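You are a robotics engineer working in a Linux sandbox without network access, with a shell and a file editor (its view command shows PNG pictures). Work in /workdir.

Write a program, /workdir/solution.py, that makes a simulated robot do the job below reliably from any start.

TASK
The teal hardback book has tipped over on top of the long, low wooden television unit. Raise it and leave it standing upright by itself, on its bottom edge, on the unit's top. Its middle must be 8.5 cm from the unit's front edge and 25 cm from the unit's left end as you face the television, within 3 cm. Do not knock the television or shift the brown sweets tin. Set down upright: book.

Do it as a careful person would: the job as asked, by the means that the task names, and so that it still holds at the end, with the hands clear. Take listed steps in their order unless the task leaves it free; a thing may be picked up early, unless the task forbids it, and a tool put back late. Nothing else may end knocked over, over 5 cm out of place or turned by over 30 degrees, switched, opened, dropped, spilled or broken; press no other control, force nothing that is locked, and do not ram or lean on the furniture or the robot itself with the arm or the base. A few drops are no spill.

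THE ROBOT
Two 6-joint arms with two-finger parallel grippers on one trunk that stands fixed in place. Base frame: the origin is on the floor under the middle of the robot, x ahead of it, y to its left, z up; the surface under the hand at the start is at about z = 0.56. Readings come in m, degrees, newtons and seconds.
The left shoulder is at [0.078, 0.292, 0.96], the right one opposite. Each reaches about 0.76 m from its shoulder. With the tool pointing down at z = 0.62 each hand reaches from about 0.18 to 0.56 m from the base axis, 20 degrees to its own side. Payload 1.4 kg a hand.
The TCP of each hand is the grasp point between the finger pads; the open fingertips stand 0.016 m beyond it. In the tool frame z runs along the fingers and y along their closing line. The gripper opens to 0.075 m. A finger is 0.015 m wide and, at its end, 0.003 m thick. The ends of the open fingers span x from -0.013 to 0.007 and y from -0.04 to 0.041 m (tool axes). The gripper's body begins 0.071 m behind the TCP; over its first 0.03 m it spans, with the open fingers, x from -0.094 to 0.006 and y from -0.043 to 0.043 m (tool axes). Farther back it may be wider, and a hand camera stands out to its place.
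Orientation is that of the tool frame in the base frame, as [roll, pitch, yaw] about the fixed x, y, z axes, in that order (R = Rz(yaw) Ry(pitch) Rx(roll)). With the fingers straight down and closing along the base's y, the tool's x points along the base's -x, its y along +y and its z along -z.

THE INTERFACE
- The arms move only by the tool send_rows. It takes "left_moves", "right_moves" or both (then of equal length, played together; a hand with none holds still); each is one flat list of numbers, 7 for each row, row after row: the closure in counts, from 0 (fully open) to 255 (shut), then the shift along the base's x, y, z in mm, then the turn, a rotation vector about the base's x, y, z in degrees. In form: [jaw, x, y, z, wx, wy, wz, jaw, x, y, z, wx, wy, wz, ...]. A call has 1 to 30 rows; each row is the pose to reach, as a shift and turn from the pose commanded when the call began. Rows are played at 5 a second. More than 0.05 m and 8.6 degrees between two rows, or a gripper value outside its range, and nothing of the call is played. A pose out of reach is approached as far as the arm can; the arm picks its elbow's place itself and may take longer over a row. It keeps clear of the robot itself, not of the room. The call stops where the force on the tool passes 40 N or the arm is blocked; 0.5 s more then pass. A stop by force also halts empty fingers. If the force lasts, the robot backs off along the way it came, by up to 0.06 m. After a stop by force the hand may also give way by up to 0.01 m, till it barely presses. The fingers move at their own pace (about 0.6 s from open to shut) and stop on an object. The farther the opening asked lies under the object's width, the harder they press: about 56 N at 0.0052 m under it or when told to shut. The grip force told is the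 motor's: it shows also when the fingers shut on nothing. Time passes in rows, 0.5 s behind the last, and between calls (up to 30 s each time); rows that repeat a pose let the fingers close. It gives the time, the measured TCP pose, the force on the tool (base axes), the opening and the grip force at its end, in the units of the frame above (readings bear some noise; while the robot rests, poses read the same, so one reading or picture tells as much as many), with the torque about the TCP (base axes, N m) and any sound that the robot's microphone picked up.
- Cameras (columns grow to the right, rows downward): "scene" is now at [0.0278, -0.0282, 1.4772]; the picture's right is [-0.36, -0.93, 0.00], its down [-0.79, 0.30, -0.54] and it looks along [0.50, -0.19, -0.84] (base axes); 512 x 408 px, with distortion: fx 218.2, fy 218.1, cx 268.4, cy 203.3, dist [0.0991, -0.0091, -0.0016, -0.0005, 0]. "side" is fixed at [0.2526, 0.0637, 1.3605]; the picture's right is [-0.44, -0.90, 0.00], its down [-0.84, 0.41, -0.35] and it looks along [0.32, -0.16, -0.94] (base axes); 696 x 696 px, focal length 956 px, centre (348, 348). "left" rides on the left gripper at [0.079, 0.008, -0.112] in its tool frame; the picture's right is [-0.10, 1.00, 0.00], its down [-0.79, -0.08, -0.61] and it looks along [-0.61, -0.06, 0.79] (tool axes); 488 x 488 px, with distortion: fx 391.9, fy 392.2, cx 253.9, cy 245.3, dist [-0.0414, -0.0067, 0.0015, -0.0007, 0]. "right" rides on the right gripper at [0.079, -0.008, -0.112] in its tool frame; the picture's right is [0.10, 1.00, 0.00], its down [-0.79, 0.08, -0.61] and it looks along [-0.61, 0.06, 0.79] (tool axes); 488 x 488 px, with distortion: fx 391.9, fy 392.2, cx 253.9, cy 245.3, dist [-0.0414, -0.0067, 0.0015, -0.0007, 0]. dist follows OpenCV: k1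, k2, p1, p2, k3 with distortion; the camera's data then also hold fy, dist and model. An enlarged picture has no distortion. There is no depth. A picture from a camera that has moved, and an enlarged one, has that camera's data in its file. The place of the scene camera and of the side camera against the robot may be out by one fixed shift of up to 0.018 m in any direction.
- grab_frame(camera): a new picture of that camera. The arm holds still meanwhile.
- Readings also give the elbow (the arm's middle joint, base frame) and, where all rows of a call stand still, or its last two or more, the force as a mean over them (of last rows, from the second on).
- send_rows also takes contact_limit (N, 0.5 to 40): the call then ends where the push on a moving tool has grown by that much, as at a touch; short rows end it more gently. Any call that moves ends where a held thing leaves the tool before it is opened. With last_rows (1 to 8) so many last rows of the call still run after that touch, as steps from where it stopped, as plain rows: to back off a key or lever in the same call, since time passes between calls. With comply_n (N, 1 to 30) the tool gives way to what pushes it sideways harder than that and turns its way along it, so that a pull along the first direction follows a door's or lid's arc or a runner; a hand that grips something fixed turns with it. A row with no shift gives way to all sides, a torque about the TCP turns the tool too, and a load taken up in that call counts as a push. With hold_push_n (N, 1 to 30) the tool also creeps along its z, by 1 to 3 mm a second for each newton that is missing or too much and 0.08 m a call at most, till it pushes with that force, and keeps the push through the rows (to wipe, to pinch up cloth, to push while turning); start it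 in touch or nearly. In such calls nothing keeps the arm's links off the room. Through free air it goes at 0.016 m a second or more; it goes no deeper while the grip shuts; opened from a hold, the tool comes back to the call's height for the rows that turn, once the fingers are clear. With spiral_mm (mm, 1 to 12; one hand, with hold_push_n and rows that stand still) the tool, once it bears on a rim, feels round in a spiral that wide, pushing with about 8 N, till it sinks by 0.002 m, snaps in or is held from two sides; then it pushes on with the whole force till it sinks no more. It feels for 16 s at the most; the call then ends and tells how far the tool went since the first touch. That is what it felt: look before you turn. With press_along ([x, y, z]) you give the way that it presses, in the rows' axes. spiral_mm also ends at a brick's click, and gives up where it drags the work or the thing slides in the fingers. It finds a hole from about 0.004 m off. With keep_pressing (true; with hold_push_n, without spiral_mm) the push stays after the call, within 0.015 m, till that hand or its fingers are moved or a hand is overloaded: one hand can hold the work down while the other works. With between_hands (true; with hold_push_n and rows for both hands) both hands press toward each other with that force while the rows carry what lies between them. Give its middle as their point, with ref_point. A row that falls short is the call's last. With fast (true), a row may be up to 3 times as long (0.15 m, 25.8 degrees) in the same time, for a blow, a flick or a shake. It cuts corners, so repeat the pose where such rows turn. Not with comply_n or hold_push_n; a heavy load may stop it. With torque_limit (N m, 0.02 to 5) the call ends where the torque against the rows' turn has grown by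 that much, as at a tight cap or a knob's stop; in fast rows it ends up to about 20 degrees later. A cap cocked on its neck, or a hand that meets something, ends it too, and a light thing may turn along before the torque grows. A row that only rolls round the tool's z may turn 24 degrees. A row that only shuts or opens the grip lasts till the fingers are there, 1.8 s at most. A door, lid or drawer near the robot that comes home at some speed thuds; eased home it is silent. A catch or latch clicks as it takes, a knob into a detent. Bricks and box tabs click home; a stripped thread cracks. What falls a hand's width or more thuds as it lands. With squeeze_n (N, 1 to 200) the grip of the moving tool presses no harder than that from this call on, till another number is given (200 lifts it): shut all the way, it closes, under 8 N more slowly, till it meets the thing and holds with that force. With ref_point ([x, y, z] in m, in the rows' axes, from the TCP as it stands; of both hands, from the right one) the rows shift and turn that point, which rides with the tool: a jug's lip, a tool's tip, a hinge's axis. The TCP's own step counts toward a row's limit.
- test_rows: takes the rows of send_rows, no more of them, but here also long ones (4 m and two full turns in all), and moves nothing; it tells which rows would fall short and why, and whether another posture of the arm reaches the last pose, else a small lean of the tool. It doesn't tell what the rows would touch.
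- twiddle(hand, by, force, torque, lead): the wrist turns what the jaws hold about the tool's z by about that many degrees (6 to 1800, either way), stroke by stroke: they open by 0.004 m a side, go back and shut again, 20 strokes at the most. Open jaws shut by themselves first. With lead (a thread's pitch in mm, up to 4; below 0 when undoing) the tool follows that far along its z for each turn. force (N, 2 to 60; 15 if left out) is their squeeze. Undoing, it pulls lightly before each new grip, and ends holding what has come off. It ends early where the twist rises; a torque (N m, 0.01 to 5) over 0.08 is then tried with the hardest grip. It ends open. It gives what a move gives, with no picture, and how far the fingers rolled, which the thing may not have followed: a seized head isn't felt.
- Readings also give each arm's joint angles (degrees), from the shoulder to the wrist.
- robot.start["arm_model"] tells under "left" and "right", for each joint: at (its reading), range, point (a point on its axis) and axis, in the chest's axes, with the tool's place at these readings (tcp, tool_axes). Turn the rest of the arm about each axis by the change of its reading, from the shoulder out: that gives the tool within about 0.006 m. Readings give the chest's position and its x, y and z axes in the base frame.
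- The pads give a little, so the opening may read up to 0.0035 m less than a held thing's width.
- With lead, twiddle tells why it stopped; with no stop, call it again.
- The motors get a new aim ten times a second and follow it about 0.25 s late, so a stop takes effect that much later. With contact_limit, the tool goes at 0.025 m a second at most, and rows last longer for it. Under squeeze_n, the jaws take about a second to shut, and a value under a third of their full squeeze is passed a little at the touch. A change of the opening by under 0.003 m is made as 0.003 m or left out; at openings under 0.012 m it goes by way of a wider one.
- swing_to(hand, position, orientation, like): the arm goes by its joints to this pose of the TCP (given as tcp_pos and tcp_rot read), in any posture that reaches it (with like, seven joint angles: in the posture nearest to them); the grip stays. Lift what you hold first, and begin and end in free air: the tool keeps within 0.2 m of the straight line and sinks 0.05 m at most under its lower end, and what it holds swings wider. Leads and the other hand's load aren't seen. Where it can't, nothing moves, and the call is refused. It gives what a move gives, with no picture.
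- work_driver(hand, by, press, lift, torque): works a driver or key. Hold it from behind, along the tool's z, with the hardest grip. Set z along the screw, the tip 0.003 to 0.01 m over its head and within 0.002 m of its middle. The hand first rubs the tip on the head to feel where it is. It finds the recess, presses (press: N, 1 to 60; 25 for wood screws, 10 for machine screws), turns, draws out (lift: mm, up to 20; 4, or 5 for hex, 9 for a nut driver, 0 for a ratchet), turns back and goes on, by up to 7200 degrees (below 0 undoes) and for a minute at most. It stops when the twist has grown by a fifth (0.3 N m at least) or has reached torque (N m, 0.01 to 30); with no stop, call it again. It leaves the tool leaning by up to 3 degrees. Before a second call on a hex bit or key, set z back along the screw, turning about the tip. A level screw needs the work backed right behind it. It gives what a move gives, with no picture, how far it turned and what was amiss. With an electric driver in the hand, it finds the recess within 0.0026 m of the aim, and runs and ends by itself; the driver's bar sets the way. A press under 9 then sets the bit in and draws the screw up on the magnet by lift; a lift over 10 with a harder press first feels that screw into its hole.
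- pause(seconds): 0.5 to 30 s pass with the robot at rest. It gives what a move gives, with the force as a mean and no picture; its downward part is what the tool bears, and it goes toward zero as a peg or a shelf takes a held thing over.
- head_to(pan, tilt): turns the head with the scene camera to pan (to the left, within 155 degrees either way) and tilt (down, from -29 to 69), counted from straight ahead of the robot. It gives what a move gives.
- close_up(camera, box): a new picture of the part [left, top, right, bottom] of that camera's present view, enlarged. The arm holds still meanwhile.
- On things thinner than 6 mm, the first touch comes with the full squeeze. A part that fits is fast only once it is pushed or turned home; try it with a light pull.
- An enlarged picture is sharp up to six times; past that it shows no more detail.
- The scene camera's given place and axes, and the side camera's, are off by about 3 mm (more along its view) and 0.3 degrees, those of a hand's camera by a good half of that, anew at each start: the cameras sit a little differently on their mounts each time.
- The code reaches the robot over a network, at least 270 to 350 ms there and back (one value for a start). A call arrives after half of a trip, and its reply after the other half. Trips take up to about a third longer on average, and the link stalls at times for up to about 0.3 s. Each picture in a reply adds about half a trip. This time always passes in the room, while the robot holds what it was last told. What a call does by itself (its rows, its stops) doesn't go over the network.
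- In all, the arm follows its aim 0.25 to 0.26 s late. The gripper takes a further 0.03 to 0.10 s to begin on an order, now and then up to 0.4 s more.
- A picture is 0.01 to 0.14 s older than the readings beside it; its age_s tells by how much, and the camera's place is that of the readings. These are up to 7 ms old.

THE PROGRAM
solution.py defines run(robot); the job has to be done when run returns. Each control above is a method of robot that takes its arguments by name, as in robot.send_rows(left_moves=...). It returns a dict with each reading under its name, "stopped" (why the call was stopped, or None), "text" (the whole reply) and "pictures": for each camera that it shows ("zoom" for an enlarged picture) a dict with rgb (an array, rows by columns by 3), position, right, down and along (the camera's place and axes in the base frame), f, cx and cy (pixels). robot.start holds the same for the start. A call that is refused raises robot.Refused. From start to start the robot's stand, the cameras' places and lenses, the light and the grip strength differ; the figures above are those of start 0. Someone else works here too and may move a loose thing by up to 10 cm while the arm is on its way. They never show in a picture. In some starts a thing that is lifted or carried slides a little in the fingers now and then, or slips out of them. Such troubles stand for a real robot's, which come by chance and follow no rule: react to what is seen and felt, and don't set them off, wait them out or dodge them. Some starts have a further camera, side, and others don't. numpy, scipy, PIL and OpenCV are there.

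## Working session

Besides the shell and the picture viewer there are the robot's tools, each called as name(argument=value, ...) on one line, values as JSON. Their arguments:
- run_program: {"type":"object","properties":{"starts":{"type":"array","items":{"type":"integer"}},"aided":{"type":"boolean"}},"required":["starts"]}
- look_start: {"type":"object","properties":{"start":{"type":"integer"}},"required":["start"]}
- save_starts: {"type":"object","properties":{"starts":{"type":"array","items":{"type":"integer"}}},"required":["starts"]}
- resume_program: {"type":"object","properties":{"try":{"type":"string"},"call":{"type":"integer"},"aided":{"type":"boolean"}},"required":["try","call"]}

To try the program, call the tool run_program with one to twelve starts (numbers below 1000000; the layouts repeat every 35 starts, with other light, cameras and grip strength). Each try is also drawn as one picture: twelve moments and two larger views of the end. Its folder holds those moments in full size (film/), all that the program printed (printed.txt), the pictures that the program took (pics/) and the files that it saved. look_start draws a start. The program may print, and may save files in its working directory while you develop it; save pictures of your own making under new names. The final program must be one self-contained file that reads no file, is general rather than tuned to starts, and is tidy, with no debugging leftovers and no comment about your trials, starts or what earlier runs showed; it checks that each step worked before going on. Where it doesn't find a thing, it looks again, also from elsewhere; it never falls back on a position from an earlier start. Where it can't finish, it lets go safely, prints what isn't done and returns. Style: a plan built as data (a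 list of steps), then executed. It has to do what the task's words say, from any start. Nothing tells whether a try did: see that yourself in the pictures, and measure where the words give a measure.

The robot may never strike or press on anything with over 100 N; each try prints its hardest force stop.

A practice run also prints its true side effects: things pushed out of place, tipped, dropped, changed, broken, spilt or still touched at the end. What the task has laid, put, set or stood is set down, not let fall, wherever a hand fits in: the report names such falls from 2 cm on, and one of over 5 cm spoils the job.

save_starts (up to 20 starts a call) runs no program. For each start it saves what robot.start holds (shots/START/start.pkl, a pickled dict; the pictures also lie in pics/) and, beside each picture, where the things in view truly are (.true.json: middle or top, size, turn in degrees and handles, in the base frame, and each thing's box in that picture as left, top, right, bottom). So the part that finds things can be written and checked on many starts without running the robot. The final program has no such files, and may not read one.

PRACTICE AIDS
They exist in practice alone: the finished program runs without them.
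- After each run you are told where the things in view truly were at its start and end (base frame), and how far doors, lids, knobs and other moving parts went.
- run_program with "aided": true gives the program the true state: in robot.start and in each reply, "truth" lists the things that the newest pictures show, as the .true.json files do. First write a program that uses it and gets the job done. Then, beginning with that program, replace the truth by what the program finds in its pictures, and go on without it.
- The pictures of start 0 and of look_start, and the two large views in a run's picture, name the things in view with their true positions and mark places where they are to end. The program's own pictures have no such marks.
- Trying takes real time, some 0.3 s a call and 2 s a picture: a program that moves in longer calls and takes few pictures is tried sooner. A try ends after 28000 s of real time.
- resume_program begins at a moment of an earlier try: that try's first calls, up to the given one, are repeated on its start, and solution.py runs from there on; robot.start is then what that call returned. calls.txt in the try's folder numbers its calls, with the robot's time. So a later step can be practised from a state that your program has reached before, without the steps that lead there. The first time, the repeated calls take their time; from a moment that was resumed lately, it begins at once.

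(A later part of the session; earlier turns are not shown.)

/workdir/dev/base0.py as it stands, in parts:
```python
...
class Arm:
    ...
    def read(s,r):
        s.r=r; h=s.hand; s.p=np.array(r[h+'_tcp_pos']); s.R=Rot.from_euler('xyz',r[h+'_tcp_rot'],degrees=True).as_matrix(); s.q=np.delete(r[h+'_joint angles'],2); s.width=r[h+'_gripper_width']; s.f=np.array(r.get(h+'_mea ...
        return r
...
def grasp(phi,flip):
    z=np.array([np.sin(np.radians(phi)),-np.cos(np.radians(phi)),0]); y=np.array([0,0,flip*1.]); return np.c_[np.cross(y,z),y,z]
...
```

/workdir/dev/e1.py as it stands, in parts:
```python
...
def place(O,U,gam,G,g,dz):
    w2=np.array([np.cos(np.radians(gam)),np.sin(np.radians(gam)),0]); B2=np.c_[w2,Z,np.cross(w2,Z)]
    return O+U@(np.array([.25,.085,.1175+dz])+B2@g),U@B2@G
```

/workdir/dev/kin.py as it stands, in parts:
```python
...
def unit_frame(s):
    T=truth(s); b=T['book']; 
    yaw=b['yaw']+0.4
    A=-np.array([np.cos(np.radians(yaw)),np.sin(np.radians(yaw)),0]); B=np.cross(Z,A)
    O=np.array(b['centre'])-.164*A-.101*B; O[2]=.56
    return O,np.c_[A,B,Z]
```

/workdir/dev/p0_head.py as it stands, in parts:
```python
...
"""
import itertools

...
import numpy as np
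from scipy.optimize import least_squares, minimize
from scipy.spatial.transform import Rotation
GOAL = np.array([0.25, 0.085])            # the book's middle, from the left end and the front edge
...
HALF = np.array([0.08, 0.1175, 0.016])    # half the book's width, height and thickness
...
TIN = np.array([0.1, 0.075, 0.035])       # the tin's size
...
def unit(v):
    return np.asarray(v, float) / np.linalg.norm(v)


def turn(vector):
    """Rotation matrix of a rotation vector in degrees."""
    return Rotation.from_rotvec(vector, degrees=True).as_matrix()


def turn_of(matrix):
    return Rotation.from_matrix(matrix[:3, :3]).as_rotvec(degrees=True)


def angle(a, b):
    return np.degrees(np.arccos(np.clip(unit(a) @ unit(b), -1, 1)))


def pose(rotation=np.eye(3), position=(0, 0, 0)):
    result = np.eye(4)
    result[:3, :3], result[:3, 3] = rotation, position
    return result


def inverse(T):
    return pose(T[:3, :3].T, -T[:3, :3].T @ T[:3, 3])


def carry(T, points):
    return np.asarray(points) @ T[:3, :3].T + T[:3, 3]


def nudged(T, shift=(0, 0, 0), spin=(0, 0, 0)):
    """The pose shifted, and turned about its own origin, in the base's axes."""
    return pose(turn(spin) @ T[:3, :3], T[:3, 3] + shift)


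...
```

```bash
cd /workdir/dev; cat > p3_arm.py <<'E'
# ---------------------------------------------------------------- the arms' shape and reach

LOW, HIGH = np.array([-148, -88, 18, -88, 2, -118.]), np.array([173, 118, 175, 88, 178, 118.])
UPPER, FORE, WRIST, TOOL = 0.264, np.array([0.245, 0, 0.06]), 0.074, np.array([0.044, 0, 0.1663])
STIFFNESS = np.array([70, 70, 80, 15, 15, 15.])       # N m per radian
WEIGHT = 7.0                                          # the book's, in N
OPENING = 0.075
HAND_BALLS = np.array([[-0.02, 0.05, -0.055, 0.024], [-0.02, -0.05, -0.055, 0.024], [-0.065, 0.055, -0.07, 0.025],
                       [-0.065, -0.055, -0.07, 0.025], [-0.015, 0.025, -0.088, 0.024], [-0.015, -0.025, -0.088, 0.024],
                       [-0.075, 0, -0.095, 0.03], [-0.044, 0, -0.125, 0.036], [-0.044, 0, -0.17, 0.036],
                       [0.03, 0, -0.12, 0.014], [0.083, 0, -0.117, 0.022]])     # x, y, z, radius in the tool's axes
FINGERS = np.array([[x, side * (OPENING / 2 + y), z]
                    for z in np.arange(0.016, -0.05, -0.008) for side in (1, -1)
                    for x in np.array([np.interp(z, [-0.06, 0, 0.016], edge) for edge in
                                       ([-0.045, -0.013, -0.007], [0.007, 0.007, 0.003])])
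                    for y in (0, np.interp(z, [-0.018, 0.016], [0.022, 0.003]))])


def mirror(hand):
    return 1 if hand == "right" else -1


def shoulder(hand):
    return np.array([0.06, -0.3 * mirror(hand), 0.96])


def about(axis, degrees):
    return turn(np.asarray(degrees)[..., None] * axis)


def chain(hand, q):
    """For rows of joint angles: the tool's poses, and balls (middles, radii) that cover arm and hand."""
    q, side = np.atleast_2d(q), mirror(hand)
    R = about(Z, side * q[:, 0])
    root = shoulder(hand) + 0.02 * R[:, :, 0]
    R = R @ about(Y, q[:, 1])
    elbow = root + UPPER * R[:, :, 2]
    R = R @ about(Y, q[:, 2] - 90)
    crook, wrist = elbow + R @ [0.04, 0, 0.06], elbow + R @ FORE
    R = R @ about(Y, q[:, 3])
    knuckle, motor = wrist + WRIST * R[:, :, 0], wrist + R @ [WRIST, 0, 0.06]
    R = R @ about(Z, side * (90 - q[:, 4])) @ about(X, side * q[:, 5]) @ turn(90 * Y)
    tools = np.tile(np.eye(4), (len(q), 1, 1))
    tools[:, :3, :3], tools[:, :3, 3] = R, knuckle + R @ TOOL
    links = [root + (elbow - root) * k for k in (0.4, 0.7, 1)] + [crook + (wrist - crook) * k for k in (0, 0.33, 0.66, 1)]
    middles = np.concatenate([np.stack(links + [motor], 1), carry_all(tools, HAND_BALLS[:, :3])], 1)
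    return tools, middles, np.array([0.05, 0.05, 0.06, 0.05, 0.04, 0.04, 0.048, 0.04, *HAND_BALLS[:, 3]])


def carry_all(poses, points):
    return np.einsum("nij,kj->nki", poses[:, :3, :3], points) + poses[:, None, :3, 3]


def joints_for(hand, tools):
    """Joint angles for tool poses, and how far they are from the arm's limits (degrees; 2 mm count as one)."""
    side, x, z = mirror(hand), tools[..., :3, 0], tools[..., :3, 2]
    knuckle = tools[..., :3, 3] - tools[..., :3, :3] @ TOOL - shoulder(hand)
    heading = np.arctan2(knuckle[..., 1], knuckle[..., 0])
    ahead = np.stack([np.cos(heading), np.sin(heading), 0 * heading], -1)
    across = np.cross(Z, ahead)
    dot = lambda a, b: (a * b).sum(-1)
    pitch = np.arctan2(-z[..., 2], dot(z, ahead))
    out, up = dot(knuckle, ahead) - 0.02 - WRIST * np.cos(pitch), knuckle[..., 2] + WRIST * np.sin(pitch)
    fore, span = np.linalg.norm(FORE), np.maximum(np.hypot(out, up), 0.02)
    corner = lambda a, b, c: np.degrees(np.arccos(np.clip((a * a + b * b - c * c) / (2 * a * b), -1, 1)))
    lift = 90 - np.degrees(np.arctan2(up, out)) - corner(UPPER, span, fore)
    bend = 180 - corner(UPPER, fore, span) + np.degrees(np.arctan2(FORE[2], FORE[0]))
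    level = np.cross(across, np.cos(pitch)[..., None] * ahead - np.sin(pitch)[..., None] * Z)
    q = np.stack([side * np.degrees(heading), lift, bend, (np.degrees(pitch) - lift - bend + 270) % 360 - 180,
                  90 - side * np.degrees(np.arcsin(np.clip(dot(z, across), -1, 1))),
                  side * np.degrees(np.arctan2(dot(x, np.cross(z, level)), dot(x, level)))], -1)
    spare = np.minimum(q - LOW + [0, 0, 90, 0, 0, 0], HIGH - q).min(-1)
    return q, np.minimum(spare, 500 * (UPPER + fore - span))


def sag(hand, q, centre):
    """How much farther each joint has to be told to go when the book's middle is at `centre` of the tool."""
    height = lambda angles: carry_all(chain(hand, angles)[0], centre[None])[:, 0, 2]
    lever = np.stack([height(q + 0.1 * joint) - height(q) for joint in np.eye(6)], 1) / np.radians(0.1)
    return np.degrees(WEIGHT * lever / STIFFNESS)


# ---------------------------------------------------------------- what is in the way

def box(frame, low, high):
    """An obstacle: the transform to its middle's axes, and its half size."""
    low, high = np.array(low, float), np.array(high, float)
    return inverse(frame @ pose(position=(low + high) / 2)), (high - low) / 2


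def distance(obstacle, points):
    beyond = np.abs(carry(obstacle[0], points)) - obstacle[1]
    return np.linalg.norm(np.maximum(beyond, 0), axis=-1) + np.minimum(beyond.max(-1), 0)


def clearance(obstacles, points):
    return np.min([distance(obstacle, points) for obstacle in obstacles], axis=0)


def hidden(eye, points, middles, radii):
    """Which of the points the balls hide from the eye."""
    rays = points - eye
    length = np.linalg.norm(rays, axis=-1, keepdims=True)
    run = (rays / length) @ (middles - eye).T
    return ((((middles - eye) ** 2).sum(-1) - run ** 2 < radii ** 2) & (run < length) & (run > 0)).any(-1)


BOOK_SKIN = np.array(list(itertools.product(*(np.linspace(-h, h, n) for h, n in zip(HALF, (7, 9, 2))))))
TRUNK = [box(np.eye(4), [-0.08, -0.41, 0.84], [0.16, 0.41, 0.9]), box(np.eye(4), [-0.12, -0.12, 0], [0.12, 0.12, 0.9]),
         box(np.eye(4), [-0.07, -0.05, 0.9], [0.03, 0.05, 1.55])]


class Room:
    """The unit and what stands on it and round it."""

    def __init__(self, frame, depth, screen, tin):
        self.frame, self.depth, self.screen, self.tin = frame, depth, screen, tin

    def solids(self):
        """What the hand works close to: the unit with its doors and handles, and the tin."""
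        found = [box(self.frame, [0, -0.02, -0.6], [2, self.depth, 0]), box(self.frame, [0, -0.055, -0.6], [2, 0, -0.04])]
        if self.tin is not None:
            found.append(box(self.frame, [*self.tin[0], 0], [*self.tin[1], TIN[2]]))
        return found

    def shunned(self):
        """What gets a wide berth: the television and its feet, the walls of the corner, and the robot's trunk."""
        left, front = self.screen
        return [box(self.frame, [left - 0.015, front - 0.005, 0], [2, front + 0.07, 0.5]),
                box(self.frame, [left + 0.06, front - 0.075, 0], [2, front + 0.1, 0.05]),
                box(self.frame, [-1, self.depth - 0.03, -0.6], [2, 2, 2]),
                box(self.frame, [-1, -2, -0.6], [-0.17, 2, 2])] + TRUNK

    def shifted(self, shift):
        return Room(nudged(self.frame, shift), self.depth, self.screen, self.tin)

    def standing(self, yaw, hover=0.0):
        """The book upright at its place."""
        return self.frame @ pose(turn(yaw * Z) @ turn(90 * X), [GOAL[0], GOAL[1] + 0.005, HALF[1] + hover])


def arm_clearance(hand, q, obstacles):
    tools, middles, radii = chain(hand, q)
    return np.concatenate([clearance(obstacles, middles) - radii, clearance(obstacles, carry_all(tools, FINGERS[:8]))], 1)


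def short_of(values, wanted):
    return (np.maximum(wanted - values, 0) ** 2).reshape(len(values), -1).sum(1)


def smooth_path(start, end, penalty, count=25):
    """A short, smooth path of joint angles that keeps penalty(rows of angles) small."""
    def whole(inner):
        return np.vstack([start, inner.reshape(-1, 6), end])

    def cost(inner):
        path = whole(inner)
        steps, q = np.diff(path, axis=0), path[1:-1]
        tried = penalty(np.concatenate([q] + [q + 0.01 * joint for joint in np.eye(6)])).reshape(7, -1)
        outside = np.maximum(q - HIGH + 7, 0) - np.maximum(LOW + [7, 7, 14, 7, 7, 7] - q, 0)
        slope = (tried[1:] - tried[0]).T / 0.01 + 2 * (steps[:-1] - steps[1:]) + 4 * outside
        return (steps ** 2).sum() + tried[0].sum() + 2 * (outside ** 2).sum(), slope.ravel()

    first = np.linspace(start, end, count)[1:-1]
    return whole(minimize(cost, first.ravel(), jac=True, method="L-BFGS-B", options={"maxiter": 150}).x)


def free_path(hand, start, end, room, book):
    """A path for the empty hand, or None."""
    solids = room.solids() + [box(book, -HALF, HALF)]
    ends = np.array([start, end])
    berths = [np.minimum(wanted, arm_clearance(hand, ends, things).min(0))
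              for things, wanted in ((solids, 0.04), (room.shunned(), 0.06))]

    def penalty(q):
        return 4e5 * (short_of(arm_clearance(hand, q, solids), berths[0])
                      + short_of(arm_clearance(hand, q, room.shunned()), berths[1]))

    path = smooth_path(start, end, penalty)
    least = np.minimum(0.012, np.minimum(*berths) - 0.004)
    return path if (arm_clearance(hand, path, solids + room.shunned()) > least).all() else None


def carrying_path(hand, start, end, room, in_hand):
    """A path on which the book stays low over the unit's top and touches nothing, or None."""
    def books(q):
        return chain(hand, q)[0] @ in_hand

    def penalty(q):
        skin = carry_all(books(q), BOOK_SKIN)
        middle = carry(inverse(room.frame), skin.mean(1))
        over = np.c_[middle[:, :2] - [0.12, 0.075], 0.05 - skin[..., 2].min(1) + room.frame[2, 3]]
        return (4e5 * (short_of(arm_clearance(hand, q, room.solids()), 0.03)
                       + short_of(arm_clearance(hand, q, room.shunned()), 0.045)
                       + short_of(clearance(room.solids(), skin).min(1), 0.025)
                       + short_of(clearance(room.shunned(), skin).min(1), 0.045))
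                + 5e4 * short_of(over, 0))

    path = smooth_path(start, end, penalty)
    skin = carry_all(books(path[2:-2]), BOOK_SKIN)
    safe = (clearance(room.solids(), skin).min() > 0.005 and clearance(room.shunned(), skin).min() > 0.02
            and arm_clearance(hand, path[2:-2], room.solids() + room.shunned()).min() > 0.01)
    return path if safe and (path > LOW).all() and (path < HIGH).all() else None


E
cat > p4_plan.py <<'E'
# ---------------------------------------------------------------- choosing the grasp

DEPTH, RUN_IN, HOVER = 0.02, 0.055, 0.025     # the TCP past the book's edge; the way in; the height before setting down


@dataclass
class Grasp:
    hand: str
    held: np.ndarray       # the tool in the book's axes while it holds the book
    entry: np.ndarray      # the same with open jaws round the book, which may be askew to them
    yaw: float             # how the book is to stand at its place
    cost: float

    def outside(self):
        return nudged(self.entry, RUN_IN * Y)


def holds():
    """Ways to hold the book by its top edge: along the edge, at a slant within its plane, either way round."""
    found = []
    for x, slant, way in itertools.product(np.arange(-0.05, 0.051, 0.01), range(-60, 61, 5), (1, -1)):
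        z = turn(slant * Z) @ -Y
        found.append(pose(np.c_[np.cross(way * Z, z), way * Z, z], [x, HALF[1] - DEPTH, 0]))
    return np.array(found)


def tight(margin, wanted):
    """A cost for too little of a margin: nothing from the wanted value on, and out of the question at none."""
    return np.where(margin > 0, 20 * np.maximum(1 - margin / wanted, 0) ** 2, np.inf)


def placing_costs(hand, room, eye, ways):
    """For each way to hold the book: the cost of the best yaw to stand it at, and that yaw."""
    yaws, costs = np.arange(0, 360, 5), []
    for yaw in yaws:
        book = room.standing(yaw)
        q, margin = joints_for(hand, book @ ways)
        for moved in (room.standing(yaw, HOVER) @ ways, book @ ways @ pose(position=-RUN_IN * Z)):
            margin = np.minimum(margin, joints_for(hand, moved)[1])
        skin = carry(book, BOOK_SKIN)
        cost = tight(margin, 18) + tight(carry(inverse(room.frame), skin)[:, 1].min() + 0.01, 0.035)
        cost += tight(clearance(room.solids()[2:] + room.shunned(), skin).min(), 0.035)
        cost += tight(abs(unit(eye - book[:3, 3]) @ book[:3, 2]) + 0.1, 0.4)
        good = np.flatnonzero(np.isfinite(cost))
        if len(good):
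            cost[good] += tight(arm_clearance(hand, q[good], room.shunned()).min(1) - 0.015, 0.04)
            _, middles, radii = chain(hand, q[good])
            cost[good] += [25 * hidden(eye, skin[::5], balls, radii).mean() ** 2 for balls in middles]
        costs.append(cost)
    return np.min(costs, axis=0), yaws[np.argmin(costs, axis=0)]


def jaw_room(entries, book, room):
    """The best shift of each entry across the book, and the room that the open fingers then have."""
    shifts = np.arange(-0.016, 0.0161, 0.002)
    fingers = carry_all(entries, FINGERS)
    solids, cover = room.solids(), box(np.eye(4), -HALF, HALF + [0, 0.004, 0])
    spare = np.array([np.minimum(distance(cover, fingers + shift * Z).min(1),
                                 clearance(solids, carry(book, fingers + shift * Z)).min(1) + 0.003) for shift in shifts])
    return shifts[spare.argmax(0)], spare.max(0)


def grasps(book, room, eye):
    """Grasps with which an arm both gets at the book and can stand it at its place, the best first."""
    ways = holds()
    skews = np.array([[pitch, 0, roll] for pitch in range(-30, 31, 5) for roll in range(-30, 31, 5)
                      if np.hypot(pitch, roll) < 33])
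    found = []
    for hand in ("left", "right"):
        placing, yaws = placing_costs(hand, room, eye, ways)
        usable = np.flatnonzero(placing < 40)
        way, skew = np.repeat(usable, len(skews)), np.tile(skews, (len(usable), 1))
        if not len(way):
            continue
        entries = ways[way]
        entries[:, :3, :3] = entries[:, :3, :3] @ turn(skew)
        margin = np.minimum(joints_for(hand, book @ entries)[1],
                            joints_for(hand, book @ pose(position=RUN_IN * Y) @ entries)[1])
        cost = placing[way] + tight(margin - 1, 12) + (np.linalg.norm(skew, axis=1) / 7) ** 2 + (ways[way, 0, 3] / 0.025) ** 2
        best = np.argsort(cost)[:1500]
        best = best[np.isfinite(cost[best])]
        if not len(best):
            continue
        entries, way, cost = entries[best], way[best], cost[best]
        shift, spare = jaw_room(entries, book, room)
        entries[:, 2, 3] += shift
        q = joints_for(hand, book @ entries)[0]
        cost += tight(spare - 0.002, 0.011) + tight(arm_clearance(hand, q, room.shunned()).min(1) - 0.01, 0.04)
        cost += tight((clearance(room.solids(), chain(hand, q)[1]) - chain(hand, q)[2]).min(1) + 0.008, 0.016)
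        found += [Grasp(hand, ways[way[i]], entries[i], yaws[way[i]], cost[i]) for i in np.flatnonzero(np.isfinite(cost))]
    return sorted(found, key=lambda grasp: grasp.cost)


E
sed -i 's/^import itertools$/import itertools\nfrom dataclasses import dataclass/; s/import least_squares, minimize/import minimize/' p0_head.py
cat > lib.py <<'E'
import glob,pickle,time,sys,warnings
warnings.simplefilter('ignore')
exec(''.join(open(f).read() for f in sorted(glob.glob('/workdir/dev/p[0-9]_*.py'))))
import kin
np.set_printoptions(precision=3,suppress=True,linewidth=220)
th=np.radians(18.5); _w=np.array([np.cos(th),0,-np.sin(th)]); _h=np.array([0,-1.,0]); BK=pose(np.c_[_w,_h,np.cross(_w,_h)],[.164,.111,.04])
def true_room(s):
    O,U=kin.unit_frame(s); F=pose(U,O-.01*U[:,1])
    return Room(F,.42,np.array([.395,.195]),np.array([[.03,.115],[.135,.195]])),F@BK
def describe(g,book,room):
    z=g.held[:3,2]; sk=turn_of(inverse(g.held)@g.entry)
    return f"{g.hand[0]} x{g.held[0,3]*1000:4.0f} slant{np.degrees(np.arctan2(z[0],-z[1])):4.0f} way{g.held[2,1]:3.0f} skew{sk[0]:4.0f}{sk[2]:4.0f} shift{g.entry[2,3]*1000:3.0f} room{jaw_room(g.entry[None],book,room)[1][0]*1000:3.0f} pick{min(joints_for(g.hand,book@g.entry)[1],joints_for(g.hand,book@g.outside())[1]):3.0f} yaw{g.yaw:4.0f} place{joints_for(g.hand,room.standing(g.yaw)@g.held)[1]:3.0f} cost{g.cost:5.1f}"
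E
cat > t7.py <<'E'
exec(open('lib.py').read())
for s in map(int,sys.argv[1:]):
    room,book=true_room(s); t0=time.time()
    G=grasps(book,room,np.array([.03,0,1.48])); seen=set(); out=[]
    for g in G:
        k=(g.hand,g.held[2,1])
        if k not in seen: seen.add(k); out.append(describe(g,book,room))
    print('%2d'%s,'%.1fs'%(time.time()-t0),' || '.join(out[:2]))
E
python3 t7.py 0 1 2 3 5 8 10 12 17 18 20 21 24 28 29 33
```

```text
 0 2.0s l x -50 slant  20 way  1 skew -20   5 shift  0 room 12 pick 27 yaw  45 place  9 cost 34.7
 1 1.6s l x -40 slant  30 way  1 skew -15  -0 shift -2 room 11 pick 25 yaw  35 place 23 cost 20.2
 2 1.6s l x -50 slant  25 way  1 skew -20  15 shift  0 room 11 pick 20 yaw  45 place 10 cost 44.4
 3 1.8s r x -40 slant -20 way  1 skew -25  10 shift -2 room 10 pick 15 yaw 350 place 49 cost 28.7 || r x  10 slant  15 way -1 skew  30   5 shift -8 room  4 pick  8 yaw 190 place 47 cost 56.3
 5 1.6s 
 8 1.4s l x -50 slant  20 way  1 skew -25  10 shift  0 room  9 pick 20 yaw  50 place  4 cost 55.6
10 1.2s l x -50 slant  15 way  1 skew -25  -0 shift  0 room 11 pick 24 yaw  50 place  5 cost 47.5
12 1.3s 
17 1.7s r x -30 slant -20 way  1 skew -25  10 shift -4 room  9 pick 17 yaw 345 place 66 cost 35.2
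18 1.9s l x -50 slant  25 way  1 skew -20  10 shift  0 room 11 pick 22 yaw  45 place  3 cost 51.9 || l x -50 slant  25 way -1 skew  15 -25 shift  2 room  9 pick  3 yaw  90 place 15 cost 62.2
20 1.7s r x -30 slant -15 way  1 skew -25   5 shift -4 room  9 pick 17 yaw  25 place 61 cost 31.6
21 1.2s 
24 1.7s l x -40 slant  30 way  1 skew -10  -0 shift -6 room 11 pick 17 yaw   0 place 31 cost 11.1
28 1.8s 
29 1.0s 
33 1.1s 
```

```bash
cd /workdir/dev; python3 - <<'E'
s=open('p4_plan.py').read()
a=s.index('def placing_costs'); b=s.index('def jaw_room')
s=s[:a]+'''def leaning(book, lean):
    """The upright book tipped on its bottom edge; towards its front cover for a positive angle."""
    edge = pose(position=[0, -HALF[1], np.sign(lean) * HALF[2]])
    return book @ edge @ pose(turn(lean * X)) @ inverse(edge)


def letting_go(book, lean, held):
    """The tool at the upright book, still slanted as it was when the book leant."""
    tools = book @ held
    tools[..., :3, :3] = (leaning(book, lean) @ held)[..., :3, :3]
    return tools


def placing_costs(hand, room, eye, ways):
    """For each way to hold the book: the least cost of standing it at its place, and the yaw and lean for that."""
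    results = []
    for yaw in range(0, 360, 10):
        book = room.standing(yaw)
        skin = carry(book, BOOK_SKIN)
        fixed = (tight(carry(inverse(room.frame), skin)[:, 1].min() + 0.01, 0.035)
                 + tight(clearance(room.solids()[2:] + room.shunned(), skin).min(), 0.035)
                 + tight(abs(unit(eye - book[:3, 3]) @ book[:3, 2]) + 0.1, 0.4))
        leans = np.arange(0, 17, 4) * np.sign((shoulder(hand) - book[:3, 3]) @ book[:3, 2])
        costs, angles = [], []
        for lean in leans:
            last = letting_go(book, lean, ways)
            q, margin = joints_for(hand, last)
            for tools in (nudged(leaning(book, lean), HOVER * Z) @ ways, last @ pose(position=-RUN_IN * Z)):
                margin = np.minimum(margin, joints_for(hand, tools)[1])
            costs.append(fixed + tight(margin - 2, 18) + abs(lean) / 4 + (lean / 7) ** 2)
            angles.append(q)
        choice, cost = np.argmin(costs, axis=0), np.min(costs, axis=0)
        good = np.flatnonzero(cost < 40)
        if len(good):
            q = np.array(angles)[choice[good], good]
            _, middles, radii = chain(hand, q)
            cost[good] += tight(arm_clearance(hand, q, room.shunned()).min(1) - 0.015, 0.04)
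            cost[good] += [25 * hidden(eye, skin[::5], balls, radii).mean() ** 2 for balls in middles]
        results.append([cost, np.full(len(ways), yaw), leans[choice]])
    results = np.array(results)
    return results[results[:, 0].argmin(0), :, np.arange(len(ways))].T


'''+s[b:]
s=s.replace("placing, yaws = placing_costs","placing, yaws, leans = placing_costs")
s=s.replace("""        found += [Grasp(hand, ways[way[i]], entries[i], yaws[way[i]], cost[i]) for i in np.flatnonzero(np.isfinite(cost))]""","""        found += [Grasp(hand, ways[way[i]], entries[i], yaws[way[i]], leans[way[i]], cost[i])
                  for i in np.flatnonzero(np.isfinite(cost))]""")
s=s.replace("""    cost: float
""","""    lean: float            # how far it leans as it is set down, to spare the arm's reach
    cost: float
""")
open('p4_plan.py','w').write(s)
s=open('lib.py').read()
s=s.replace("place{joints_for(g.hand,room.standing(g.yaw)@g.held)[1]:3.0f}","lean{g.lean:3.0f} place{joints_for(g.hand,letting_go(room.standing(g.yaw),g.lean,g.held))[1]:3.0f}")
open('lib.py','w').write(s)
E
python3 t7.py 0 1 2 3 5 8 10 12 17 18 20 21 24 28 29 33
```

```text
 0 1.9s l x -50 slant  20 way  1 skew -20   5 shift  0 room 12 pick 27 yaw  40 lean  4 place 15 cost 33.0
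 1 1.6s l x -40 slant  30 way  1 skew -15  -0 shift -2 room 11 pick 25 yaw  30 lean  0 place 22 cost 20.4
 2 1.7s l x -50 slant  20 way  1 skew -25   5 shift  0 room 10 pick 24 yaw  40 lean  8 place 14 cost 40.6
 3 1.4s r x -40 slant -20 way  1 skew -25  10 shift -2 room 10 pick 15 yaw 350 lean  0 place 49 cost 28.7 || r x  10 slant  15 way -1 skew  30   5 shift -8 room  4 pick  8 yaw 190 lean -0 place 47 cost 56.3
 5 1.9s l x -50 slant  20 way  1 skew -25  15 shift  0 room  9 pick 21 yaw  40 lean 12 place  7 cost 62.0
 8 1.6s l x -50 slant  15 way  1 skew -25  -0 shift  0 room 11 pick 21 yaw  40 lean 12 place 13 cost 47.2
10 1.4s l x -30 slant  15 way  1 skew -25  -0 shift  0 room 10 pick 27 yaw  40 lean 12 place 14 cost 42.2
12 1.6s 
17 1.4s r x -30 slant -20 way  1 skew -25  10 shift -4 room  9 pick 17 yaw 350 lean  0 place 66 cost 35.2
18 2.0s l x -50 slant  20 way  1 skew -20   5 shift  0 room 12 pick 26 yaw  30 lean 16 place 11 cost 47.8
20 1.4s r x -30 slant -15 way  1 skew -25   5 shift -4 room  9 pick 17 yaw 350 lean  0 place 64 cost 31.6
21 1.5s l x -40 slant  10 way  1 skew -30  -0 shift  0 room  8 pick 20 yaw  40 lean 16 place  9 cost 62.5
24 1.4s l x -40 slant  30 way  1 skew -10  -0 shift -6 room 11 pick 17 yaw  10 lean  0 place 40 cost 11.1
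28 2.0s 
29 1.4s l x -50 slant  10 way  1 skew -30   5 shift  0 room  7 pick 19 yaw  40 lean 16 place  7 cost 70.2
33 1.5s 
```

```bash
cd /workdir; ls -la . dev runs; wc -l dev/*.py
```

```text
.:
total 36
drwxr-xr-x  7 agent agent 4096 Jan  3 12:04 .
drwxr-xr-x 22 root  root  4096 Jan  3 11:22 ..
drwxr-xr-x  2 agent agent 4096 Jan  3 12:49 dev
drwxr-xr-x  2 agent agent 4096 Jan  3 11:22 pics
drwxr-xr-x 13 agent agent 4096 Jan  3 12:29 runs
drwxr-xr-x 37 agent agent 4096 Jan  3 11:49 shots
-rw-r--r--  1 agent agent 6004 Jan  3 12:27 solution.py
drwxr-xr-x  3 agent agent 4096 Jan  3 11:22 start0

dev:
total 7016
drwxr-xr-x 2 agent agent    4096 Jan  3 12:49 .
drwxr-xr-x 7 agent agent    4096 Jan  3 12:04 ..
-rw-r--r-- 1 agent agent    5163 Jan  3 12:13 base0.py
-rw-r--r-- 1 agent agent    1733 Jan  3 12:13 e1.py
-rw-r--r-- 1 agent agent     841 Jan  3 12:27 e2.py
-rw-r--r-- 1 agent agent    2690 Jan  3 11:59 kin.py
-rw-r--r-- 1 agent agent    1060 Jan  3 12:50 lib.py
-rw-r--r-- 1 agent agent 1050318 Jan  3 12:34 m1.png
-rw-r--r-- 1 agent agent 3850891 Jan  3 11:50 m2.png
-rw-r--r-- 1 agent agent 2150756 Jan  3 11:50 m3.png
-rw-r--r-- 1 agent agent     724 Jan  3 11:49 mont.py
-rw-r--r-- 1 agent agent    2394 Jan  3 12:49 p0_head.py
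-rw-r--r-- 1 agent agent    9940 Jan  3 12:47 p1_vision.py
-rw-r--r-- 1 agent agent    6793 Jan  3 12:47 p2_room.py
-rw-r--r-- 1 agent agent   10308 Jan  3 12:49 p3_arm.py
-rw-r--r-- 1 agent agent    5763 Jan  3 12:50 p4_plan.py
-rw-r--r-- 1 agent agent     707 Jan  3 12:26 sheet.py
-rw-r--r-- 1 agent agent     618 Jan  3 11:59 t1.py
-rw-r--r-- 1 agent agent    1131 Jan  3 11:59 t2.py
-rw-r--r-- 1 agent agent    1691 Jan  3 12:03 t3.py
-rw-r--r-- 1 agent agent    1318 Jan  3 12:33 t4.py
-rw-r--r-- 1 agent agent    1274 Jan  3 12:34 t5.py
-rw-r--r-- 1 agent agent    1763 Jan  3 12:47 t6.py
-rw-r--r-- 1 agent agent     355 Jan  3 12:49 t7.py
-rw-r--r-- 1 agent agent     926 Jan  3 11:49 table.py
-rw-r--r-- 1 agent agent     707 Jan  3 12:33 viz.py

runs:
total 52
drwxr-xr-x 13 agent agent 4096 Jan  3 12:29 .
drwxr-xr-x  7 agent agent 4096 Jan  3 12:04 ..
drwxr-xr-x  3 agent agent 4096 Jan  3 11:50 003_start3
drwxr-xr-x  4 agent agent 4096 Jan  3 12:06 004_start1
drwxr-xr-x  4 agent agent 4096 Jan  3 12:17 005_start1
drwxr-xr-x  4 agent agent 4096 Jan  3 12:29 006_start0
drwxr-xr-x  4 agent agent 4096 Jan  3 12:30 006_start17
drwxr-xr-x  4 agent agent 4096 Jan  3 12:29 006_start24
drwxr-xr-x  4 agent agent 4096 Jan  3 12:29 006_start28
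drwxr-xr-x  4 agent agent 4096 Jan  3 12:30 006_start29
drwxr-xr-x  4 agent agent 4096 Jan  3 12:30 006_start3
drwxr-xr-x  4 agent agent 4096 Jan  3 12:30 006_start5
drwxr-xr-x  4 agent agent 4096 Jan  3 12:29 006_start8
   88 dev/base0.py
   29 dev/e1.py
   16 dev/e2.py
   61 dev/kin.py
   12 dev/lib.py
   15 dev/mont.py
   76 dev/p0_head.py
  215 dev/p1_vision.py
  130 dev/p2_room.py
  205 dev/p3_arm.py
  117 dev/p4_plan.py
   12 dev/sheet.py
    9 dev/t1.py
   24 dev/t2.py
   32 dev/t3.py
   22 dev/t4.py
   24 dev/t5.py
   24 dev/t6.py
    8 dev/t7.py
   11 dev/table.py
   11 dev/viz.py
 1141 total
```

```bash
cd /workdir/dev; cat p0_head.py p1_vision.py
```

```text
"""Stand the fallen teal book upright at its place on the television unit.

Frames: a pose is a 4 x 4 matrix in the base frame.  The book's own axes are x from spine to
fore-edge, y from bottom to top and z out of the front cover.  The unit's frame has its origin
at the front left corner of the top, x along the front edge and y towards the wall.
"""
import itertools
from dataclasses import dataclass

import cv2
import numpy as np
from scipy.optimize import minimize
from scipy.spatial.transform import Rotation

GOAL = np.array([0.25, 0.085])            # the book's middle, from the left end and the front edge
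TOLERANCE = 0.03
TOP_HEIGHT = 0.56                         # rough height of the unit's top
HALF = np.array([0.08, 0.1175, 0.016])    # half the book's width, height and thickness
BOARD, SQUARE, ROUND = 0.0025, 0.003, 0.004   # cover thickness, its lap over the pages, the spine's bulge
TIN = np.array([0.1, 0.075, 0.035])       # the tin's size
SCREEN_FOOT = 0.07                        # how high above the top the television's picture begins
CORNERS = HALF * np.array(list(itertools.product((-1, 1), repeat=3)))
X, Y, Z = np.eye(3)


class Trouble(Exception):
    """A step did not work."""


# ---------------------------------------------------------------- geometry

def unit(v):
    return np.asarray(v, float) / np.linalg.norm(v)


def turn(vector):
    """Rotation matrix of a rotation vector in degrees."""
    return Rotation.from_rotvec(vector, degrees=True).as_matrix()


def turn_of(matrix):
    return Rotation.from_matrix(matrix[:3, :3]).as_rotvec(degrees=True)


def angle(a, b):
    return np.degrees(np.arccos(np.clip(unit(a) @ unit(b), -1, 1)))


def pose(rotation=np.eye(3), position=(0, 0, 0)):
    result = np.eye(4)
    result[:3, :3], result[:3, 3] = rotation, position
    return result


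def inverse(T):
    return pose(T[:3, :3].T, -T[:3, :3].T @ T[:3, 3])


def carry(T, points):
    return np.asarray(points) @ T[:3, :3].T + T[:3, 3]


def nudged(T, shift=(0, 0, 0), spin=(0, 0, 0)):
    """The pose shifted, and turned about its own origin, in the base's axes."""
    return pose(turn(spin) @ T[:3, :3], T[:3, 3] + shift)


def gap(A, B):
    """The shift and the turn that take pose A to pose B."""
    return B[:3, 3] - A[:3, 3], turn_of(B[:3, :3] @ A[:3, :3].T)


def apart(A, B):
    return tuple(np.linalg.norm(part) for part in gap(A, B))


# ---------------------------------------------------------------- pictures

class View:
    """A picture without distortion and colour cast, and the camera that took it."""

    def __init__(self, picture, gains):
        self.position = np.array(picture["position"], float)
        self.axes = np.array([picture["right"], picture["down"], picture["along"]], float)
        self.f, self.centre = picture["f"], np.array([picture["cx"], picture["cy"]], float)
        rgb = np.ascontiguousarray(picture["rgb"])
        if "dist" in picture:
            K = np.array([[self.f, 0, self.centre[0]], [0, self.f, self.centre[1]], [0, 0, 1]])
            rgb = cv2.undistort(rgb, K, np.array(picture["dist"], float))
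        self.rgb = rgb.astype(np.float32) * np.float32(gains)
        self.smooth = cv2.GaussianBlur(self.rgb, (0, 0), 0.9)
        self.r, self.g, self.b = np.log(self.smooth + 6).transpose(2, 0, 1)

    def project(self, points):
        local = (np.asarray(points) - self.position) @ self.axes.T
        return self.centre + self.f * local[..., :2] / np.maximum(local[..., 2:], 0.01)

    def rays(self, pixels):
        flat = (np.asarray(pixels, float) - self.centre) / self.f
        return np.concatenate([flat, np.ones_like(flat[..., :1])], -1) @ self.axes

    def at_height(self, pixels, z):
        rays = self.rays(pixels)
        return self.position + rays * (z - self.position[2]) / np.minimum(rays[..., 2:], -0.05)

    def sample(self, image, points):
        """The picture's values where the points show; nan outside it."""
        uv = self.project(points).astype(np.float32)
        return cv2.remap(image.astype(np.float32), uv[..., 0], uv[..., 1], cv2.INTER_LINEAR,
                         borderMode=cv2.BORDER_CONSTANT, borderValue=(np.nan,) * 4)

    def teal(self):
        ramp = lambda value, low, high: np.clip((value - low) / (high - low), 0, 1)
        return (ramp(np.minimum(self.g, self.b + 0.05) - self.r, 0.05, 0.27)
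                * ramp(self.b - self.g, 0.32, 0.16))

    def wood(self):
        return (self.r - self.b > 0.24) & (self.r - self.g > 0.06)

    def blue(self):
        return (self.b - self.g > 0.3) & (self.b - self.r > 0.7)


def grey_gains(rgb):
    """Colour gains that make the commonest nearly grey shade in the picture grey."""
    small = cv2.blur(np.ascontiguousarray(rgb).astype(np.float32), (5, 5))[::3, ::3].reshape(-1, 3)
    small = np.log(small[(small.min(1) > 18) & (small.max(1) < 245)])
    tint = small[:, [0, 2]] - small[:, [1]]
    cast = np.zeros(2)
    for reach in (0.25, 0.15, 0.1, 0.07):
        near = np.linalg.norm(tint - cast, axis=1) < reach
        if near.sum() > 30:
            cast = np.median(tint[near], axis=0)
    return np.exp([-cast[0], 0, -cast[1]])


def blobs(mask, least):
    """The mask's connected parts of at least so many pixels, the largest first."""
    count, labels, stats, _ = cv2.connectedComponentsWithStats(mask.astype(np.uint8))
    order = 1 + np.argsort(-stats[1:, cv2.CC_STAT_AREA])
    return [labels == i for i in order if stats[i, cv2.CC_STAT_AREA] >= least]


def pixels_of(mask):
    return np.argwhere(mask)[:, ::-1].astype(float)


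def outline(score, mask, most):
    """Points on the mask's outer border, where the score passes a half, and their outward normals."""
    borders, _ = cv2.findContours(mask.astype(np.uint8), cv2.RETR_EXTERNAL, cv2.CHAIN_APPROX_NONE)
    points = np.concatenate(borders)[:, 0]
    height, width = mask.shape
    points = points[(points > 2).all(1) & (points < [width - 3, height - 3]).all(1)]
    points = points[::len(points) // most + 1]
    soft = cv2.GaussianBlur(score.astype(np.float32), (0, 0), 1.2)
    slope = np.stack(np.gradient(soft)[::-1], -1)[points[:, 1], points[:, 0]]
    steep = np.linalg.norm(slope, axis=1)
    points, normals = points[steep > 0.04], -slope[steep > 0.04] / steep[steep > 0.04, None]
    return points + 0.5 * normals, normals


# ---------------------------------------------------------------- finding the book

def teal_edges(eye):
    """Where teal ends on the book, seen from the eye (book's axes): (end, end, a teal point)."""
    w, h, t = HALF
    hinge = ROUND - w
    sides = [(np.array([hinge, h]), np.array([w, h]), np.array([0, 1.])),
             (np.array([hinge, -h]), np.array([w, -h]), np.array([0, -1.])),
             (np.array([w, -h]), np.array([w, h]), np.array([1., 0]))]
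    edges = []

    def add(a, b, z, inward):
        edges.append([[*a, z], [*b, z], np.array([*(a + b) / 2, z]) + 0.002 * np.array(inward)])

    for s in (1, -1):
        cover_seen = s * eye[2] > t
        for a, b, out in sides:
            side_seen = (eye[:2] - a) @ out > 0
            if cover_seen and side_seen:
                add(a, b, s * (t - BOARD), (0, 0, s))
            elif cover_seen:
                add(a, b, s * t, (*-out, 0))
            elif side_seen:
                add(a, b, s * t, (0, 0, -s))
                add(a - SQUARE * out, b - SQUARE * out, s * (t - BOARD), (0, 0, s))
    arc = np.array([[hinge + 0.01, t], [hinge, t], [-w, 0.35 * t], [-w, -0.35 * t], [hinge, -t], [hinge + 0.01, -t]])
    facets = [(a, b, unit([b[1] - a[1], a[0] - b[0]])) for a, b in zip(arc, arc[1:])]
    seen = [(eye[[0, 2]] - a) @ out > 0 for a, _, out in facets]
    for i in range(4):
        if seen[i] != seen[i + 1]:
            x, z = arc[i + 1]
            inside = arc[i] if seen[i] else arc[i + 2]
            edges.append([[x, -h, z], [x, h, z], [inside[0], 0, inside[1]]])
    for (a, b, out), facet_seen in zip(facets[1:4], seen[1:4]):
        for s in (1, -1):
            if facet_seen or s * eye[1] > h:
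                middle = (a + b) / 2
                inside = [middle[0], s * (h - 0.002), middle[1]] if facet_seen else [middle[0] + 0.002, s * h, middle[1]]
                edges.append([[a[0], s * h, a[1]], [b[0], s * h, b[1]], inside])
    return np.array(edges)


class BookPicture:
    """The teal outline in one view, to which the book's pose is fitted."""

    def __init__(self, view, most=420):
        self.view = view
        score = view.teal()
        parts = blobs(score > 0.5, 25)
        self.mask = np.any(parts, axis=0) if parts else np.zeros(score.shape, bool)
        self.dark_wood = view.wood() & (view.g < np.median(view.g[view.wood()]) + 0.2)
        self.points, self.normals = outline(score, self.mask, most) if parts else (np.zeros((0, 2)),) * 2

    def lines(self, book, edges):
        a, b, inside = self.view.project(carry(book, edges)).transpose(1, 0, 2)
        length = np.linalg.norm(b - a, axis=1) + 1e-6
        along = (b - a) / length[:, None]
        out = along[:, ::-1] * [1, -1]
        out *= np.where(((inside - a) * out).sum(1) > 0, -1, 1)[:, None]
        return a, along, length, out

    def match(self, book):
        """For each outline point the nearest edge that faces its way, and how far off it is."""
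        edges = teal_edges(carry(inverse(book), self.view.position))
        a, along, length, out = self.lines(book, edges)
        offset = self.points[:, None] - a
        run = (offset * along).sum(2)
        distance = np.hypot((offset * out).sum(2), run - np.clip(run, 0, length))
        distance[self.normals @ out.T < 0.7] = 1e3
        return edges, distance.argmin(1), distance.min(1)

    def misfit(self, book, edges, nearest):
        a, along, length, out = (part[nearest] for part in self.lines(book, edges))
        run = ((self.points - a) * along).sum(1)
        return np.stack([((self.points - a) * out).sum(1), 0.5 * (run - np.clip(run, 0, length))])

    def fit(self, guess, prior, reach):
        """Fit the pose, starting with matches up to `reach` metres off; prior(pose) gives more residuals."""
        book = guess
        scale = max(reach * self.view.f / np.linalg.norm(guess[:3, 3] - self.view.position), 1.5)
        steps = np.diag([1e-4] * 3 + [0.02] * 3)
        for scale in [*np.geomspace(scale, 1.2, 14), 1.2, 1.2, 1.2]:
            edges, nearest, distance = self.match(book)
            weight = 0.5 / scale / (1 + (distance / scale) ** 2)

            def residuals(T):
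                return np.concatenate([(self.misfit(T, edges, nearest) * weight).ravel(), prior(T)])

            now = residuals(book)
            J = np.array([residuals(nudged(book, s[:3], s[3:])) - now for s in steps]).T
            damping = np.diag(np.diag(steps) / np.repeat([0.05, 15], 3)) ** 2
            change = -steps @ np.linalg.solve(J.T @ J + damping, J.T @ now)
            book = nudged(book, change[:3], change[3:])
        return book

    def silhouette(self, book):
        mask = np.zeros(self.mask.shape, np.uint8)
        corners = np.clip(self.view.project(carry(book, CORNERS)), -5000, 5000)
        cv2.fillConvexPoly(mask, cv2.convexHull(np.round(corners).astype(np.int32)), 1)
        return mask

    def cost(self, book):
        """Grows with the outline's distance from the model, and where the model hides wood that shows."""
        inside = cv2.erode(self.silhouette(book), np.ones((7, 7), np.uint8)) > 0
        return 0.25 * np.log1p(np.minimum(self.match(book)[2], 12) ** 2).sum() + 300 * (
            inside & self.dark_wood).sum() / self.mask.sum()

    def support(self, book):
        """The share of the outline on the model's edges, and of the teal inside the model."""
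        inside = cv2.dilate(self.silhouette(book), np.ones((5, 5), np.uint8)) > 0
        return (self.match(book)[2] < 2).mean(), (inside & self.mask).sum() / self.mask.sum()


def near(guess, shift, spin):
    """A prior that keeps a pose near the guess."""
    def prior(T):
        moved, turned = gap(guess, T)
        return np.concatenate([moved / shift, turned / spin])
    return prior


def lowest(book):
    return carry(book, CORNERS)[:, 2].min()


def resting(height, slack):
    """A prior that keeps the book's lowest corner on the top."""
    return lambda T: np.array([(lowest(T) - height) / slack])
```

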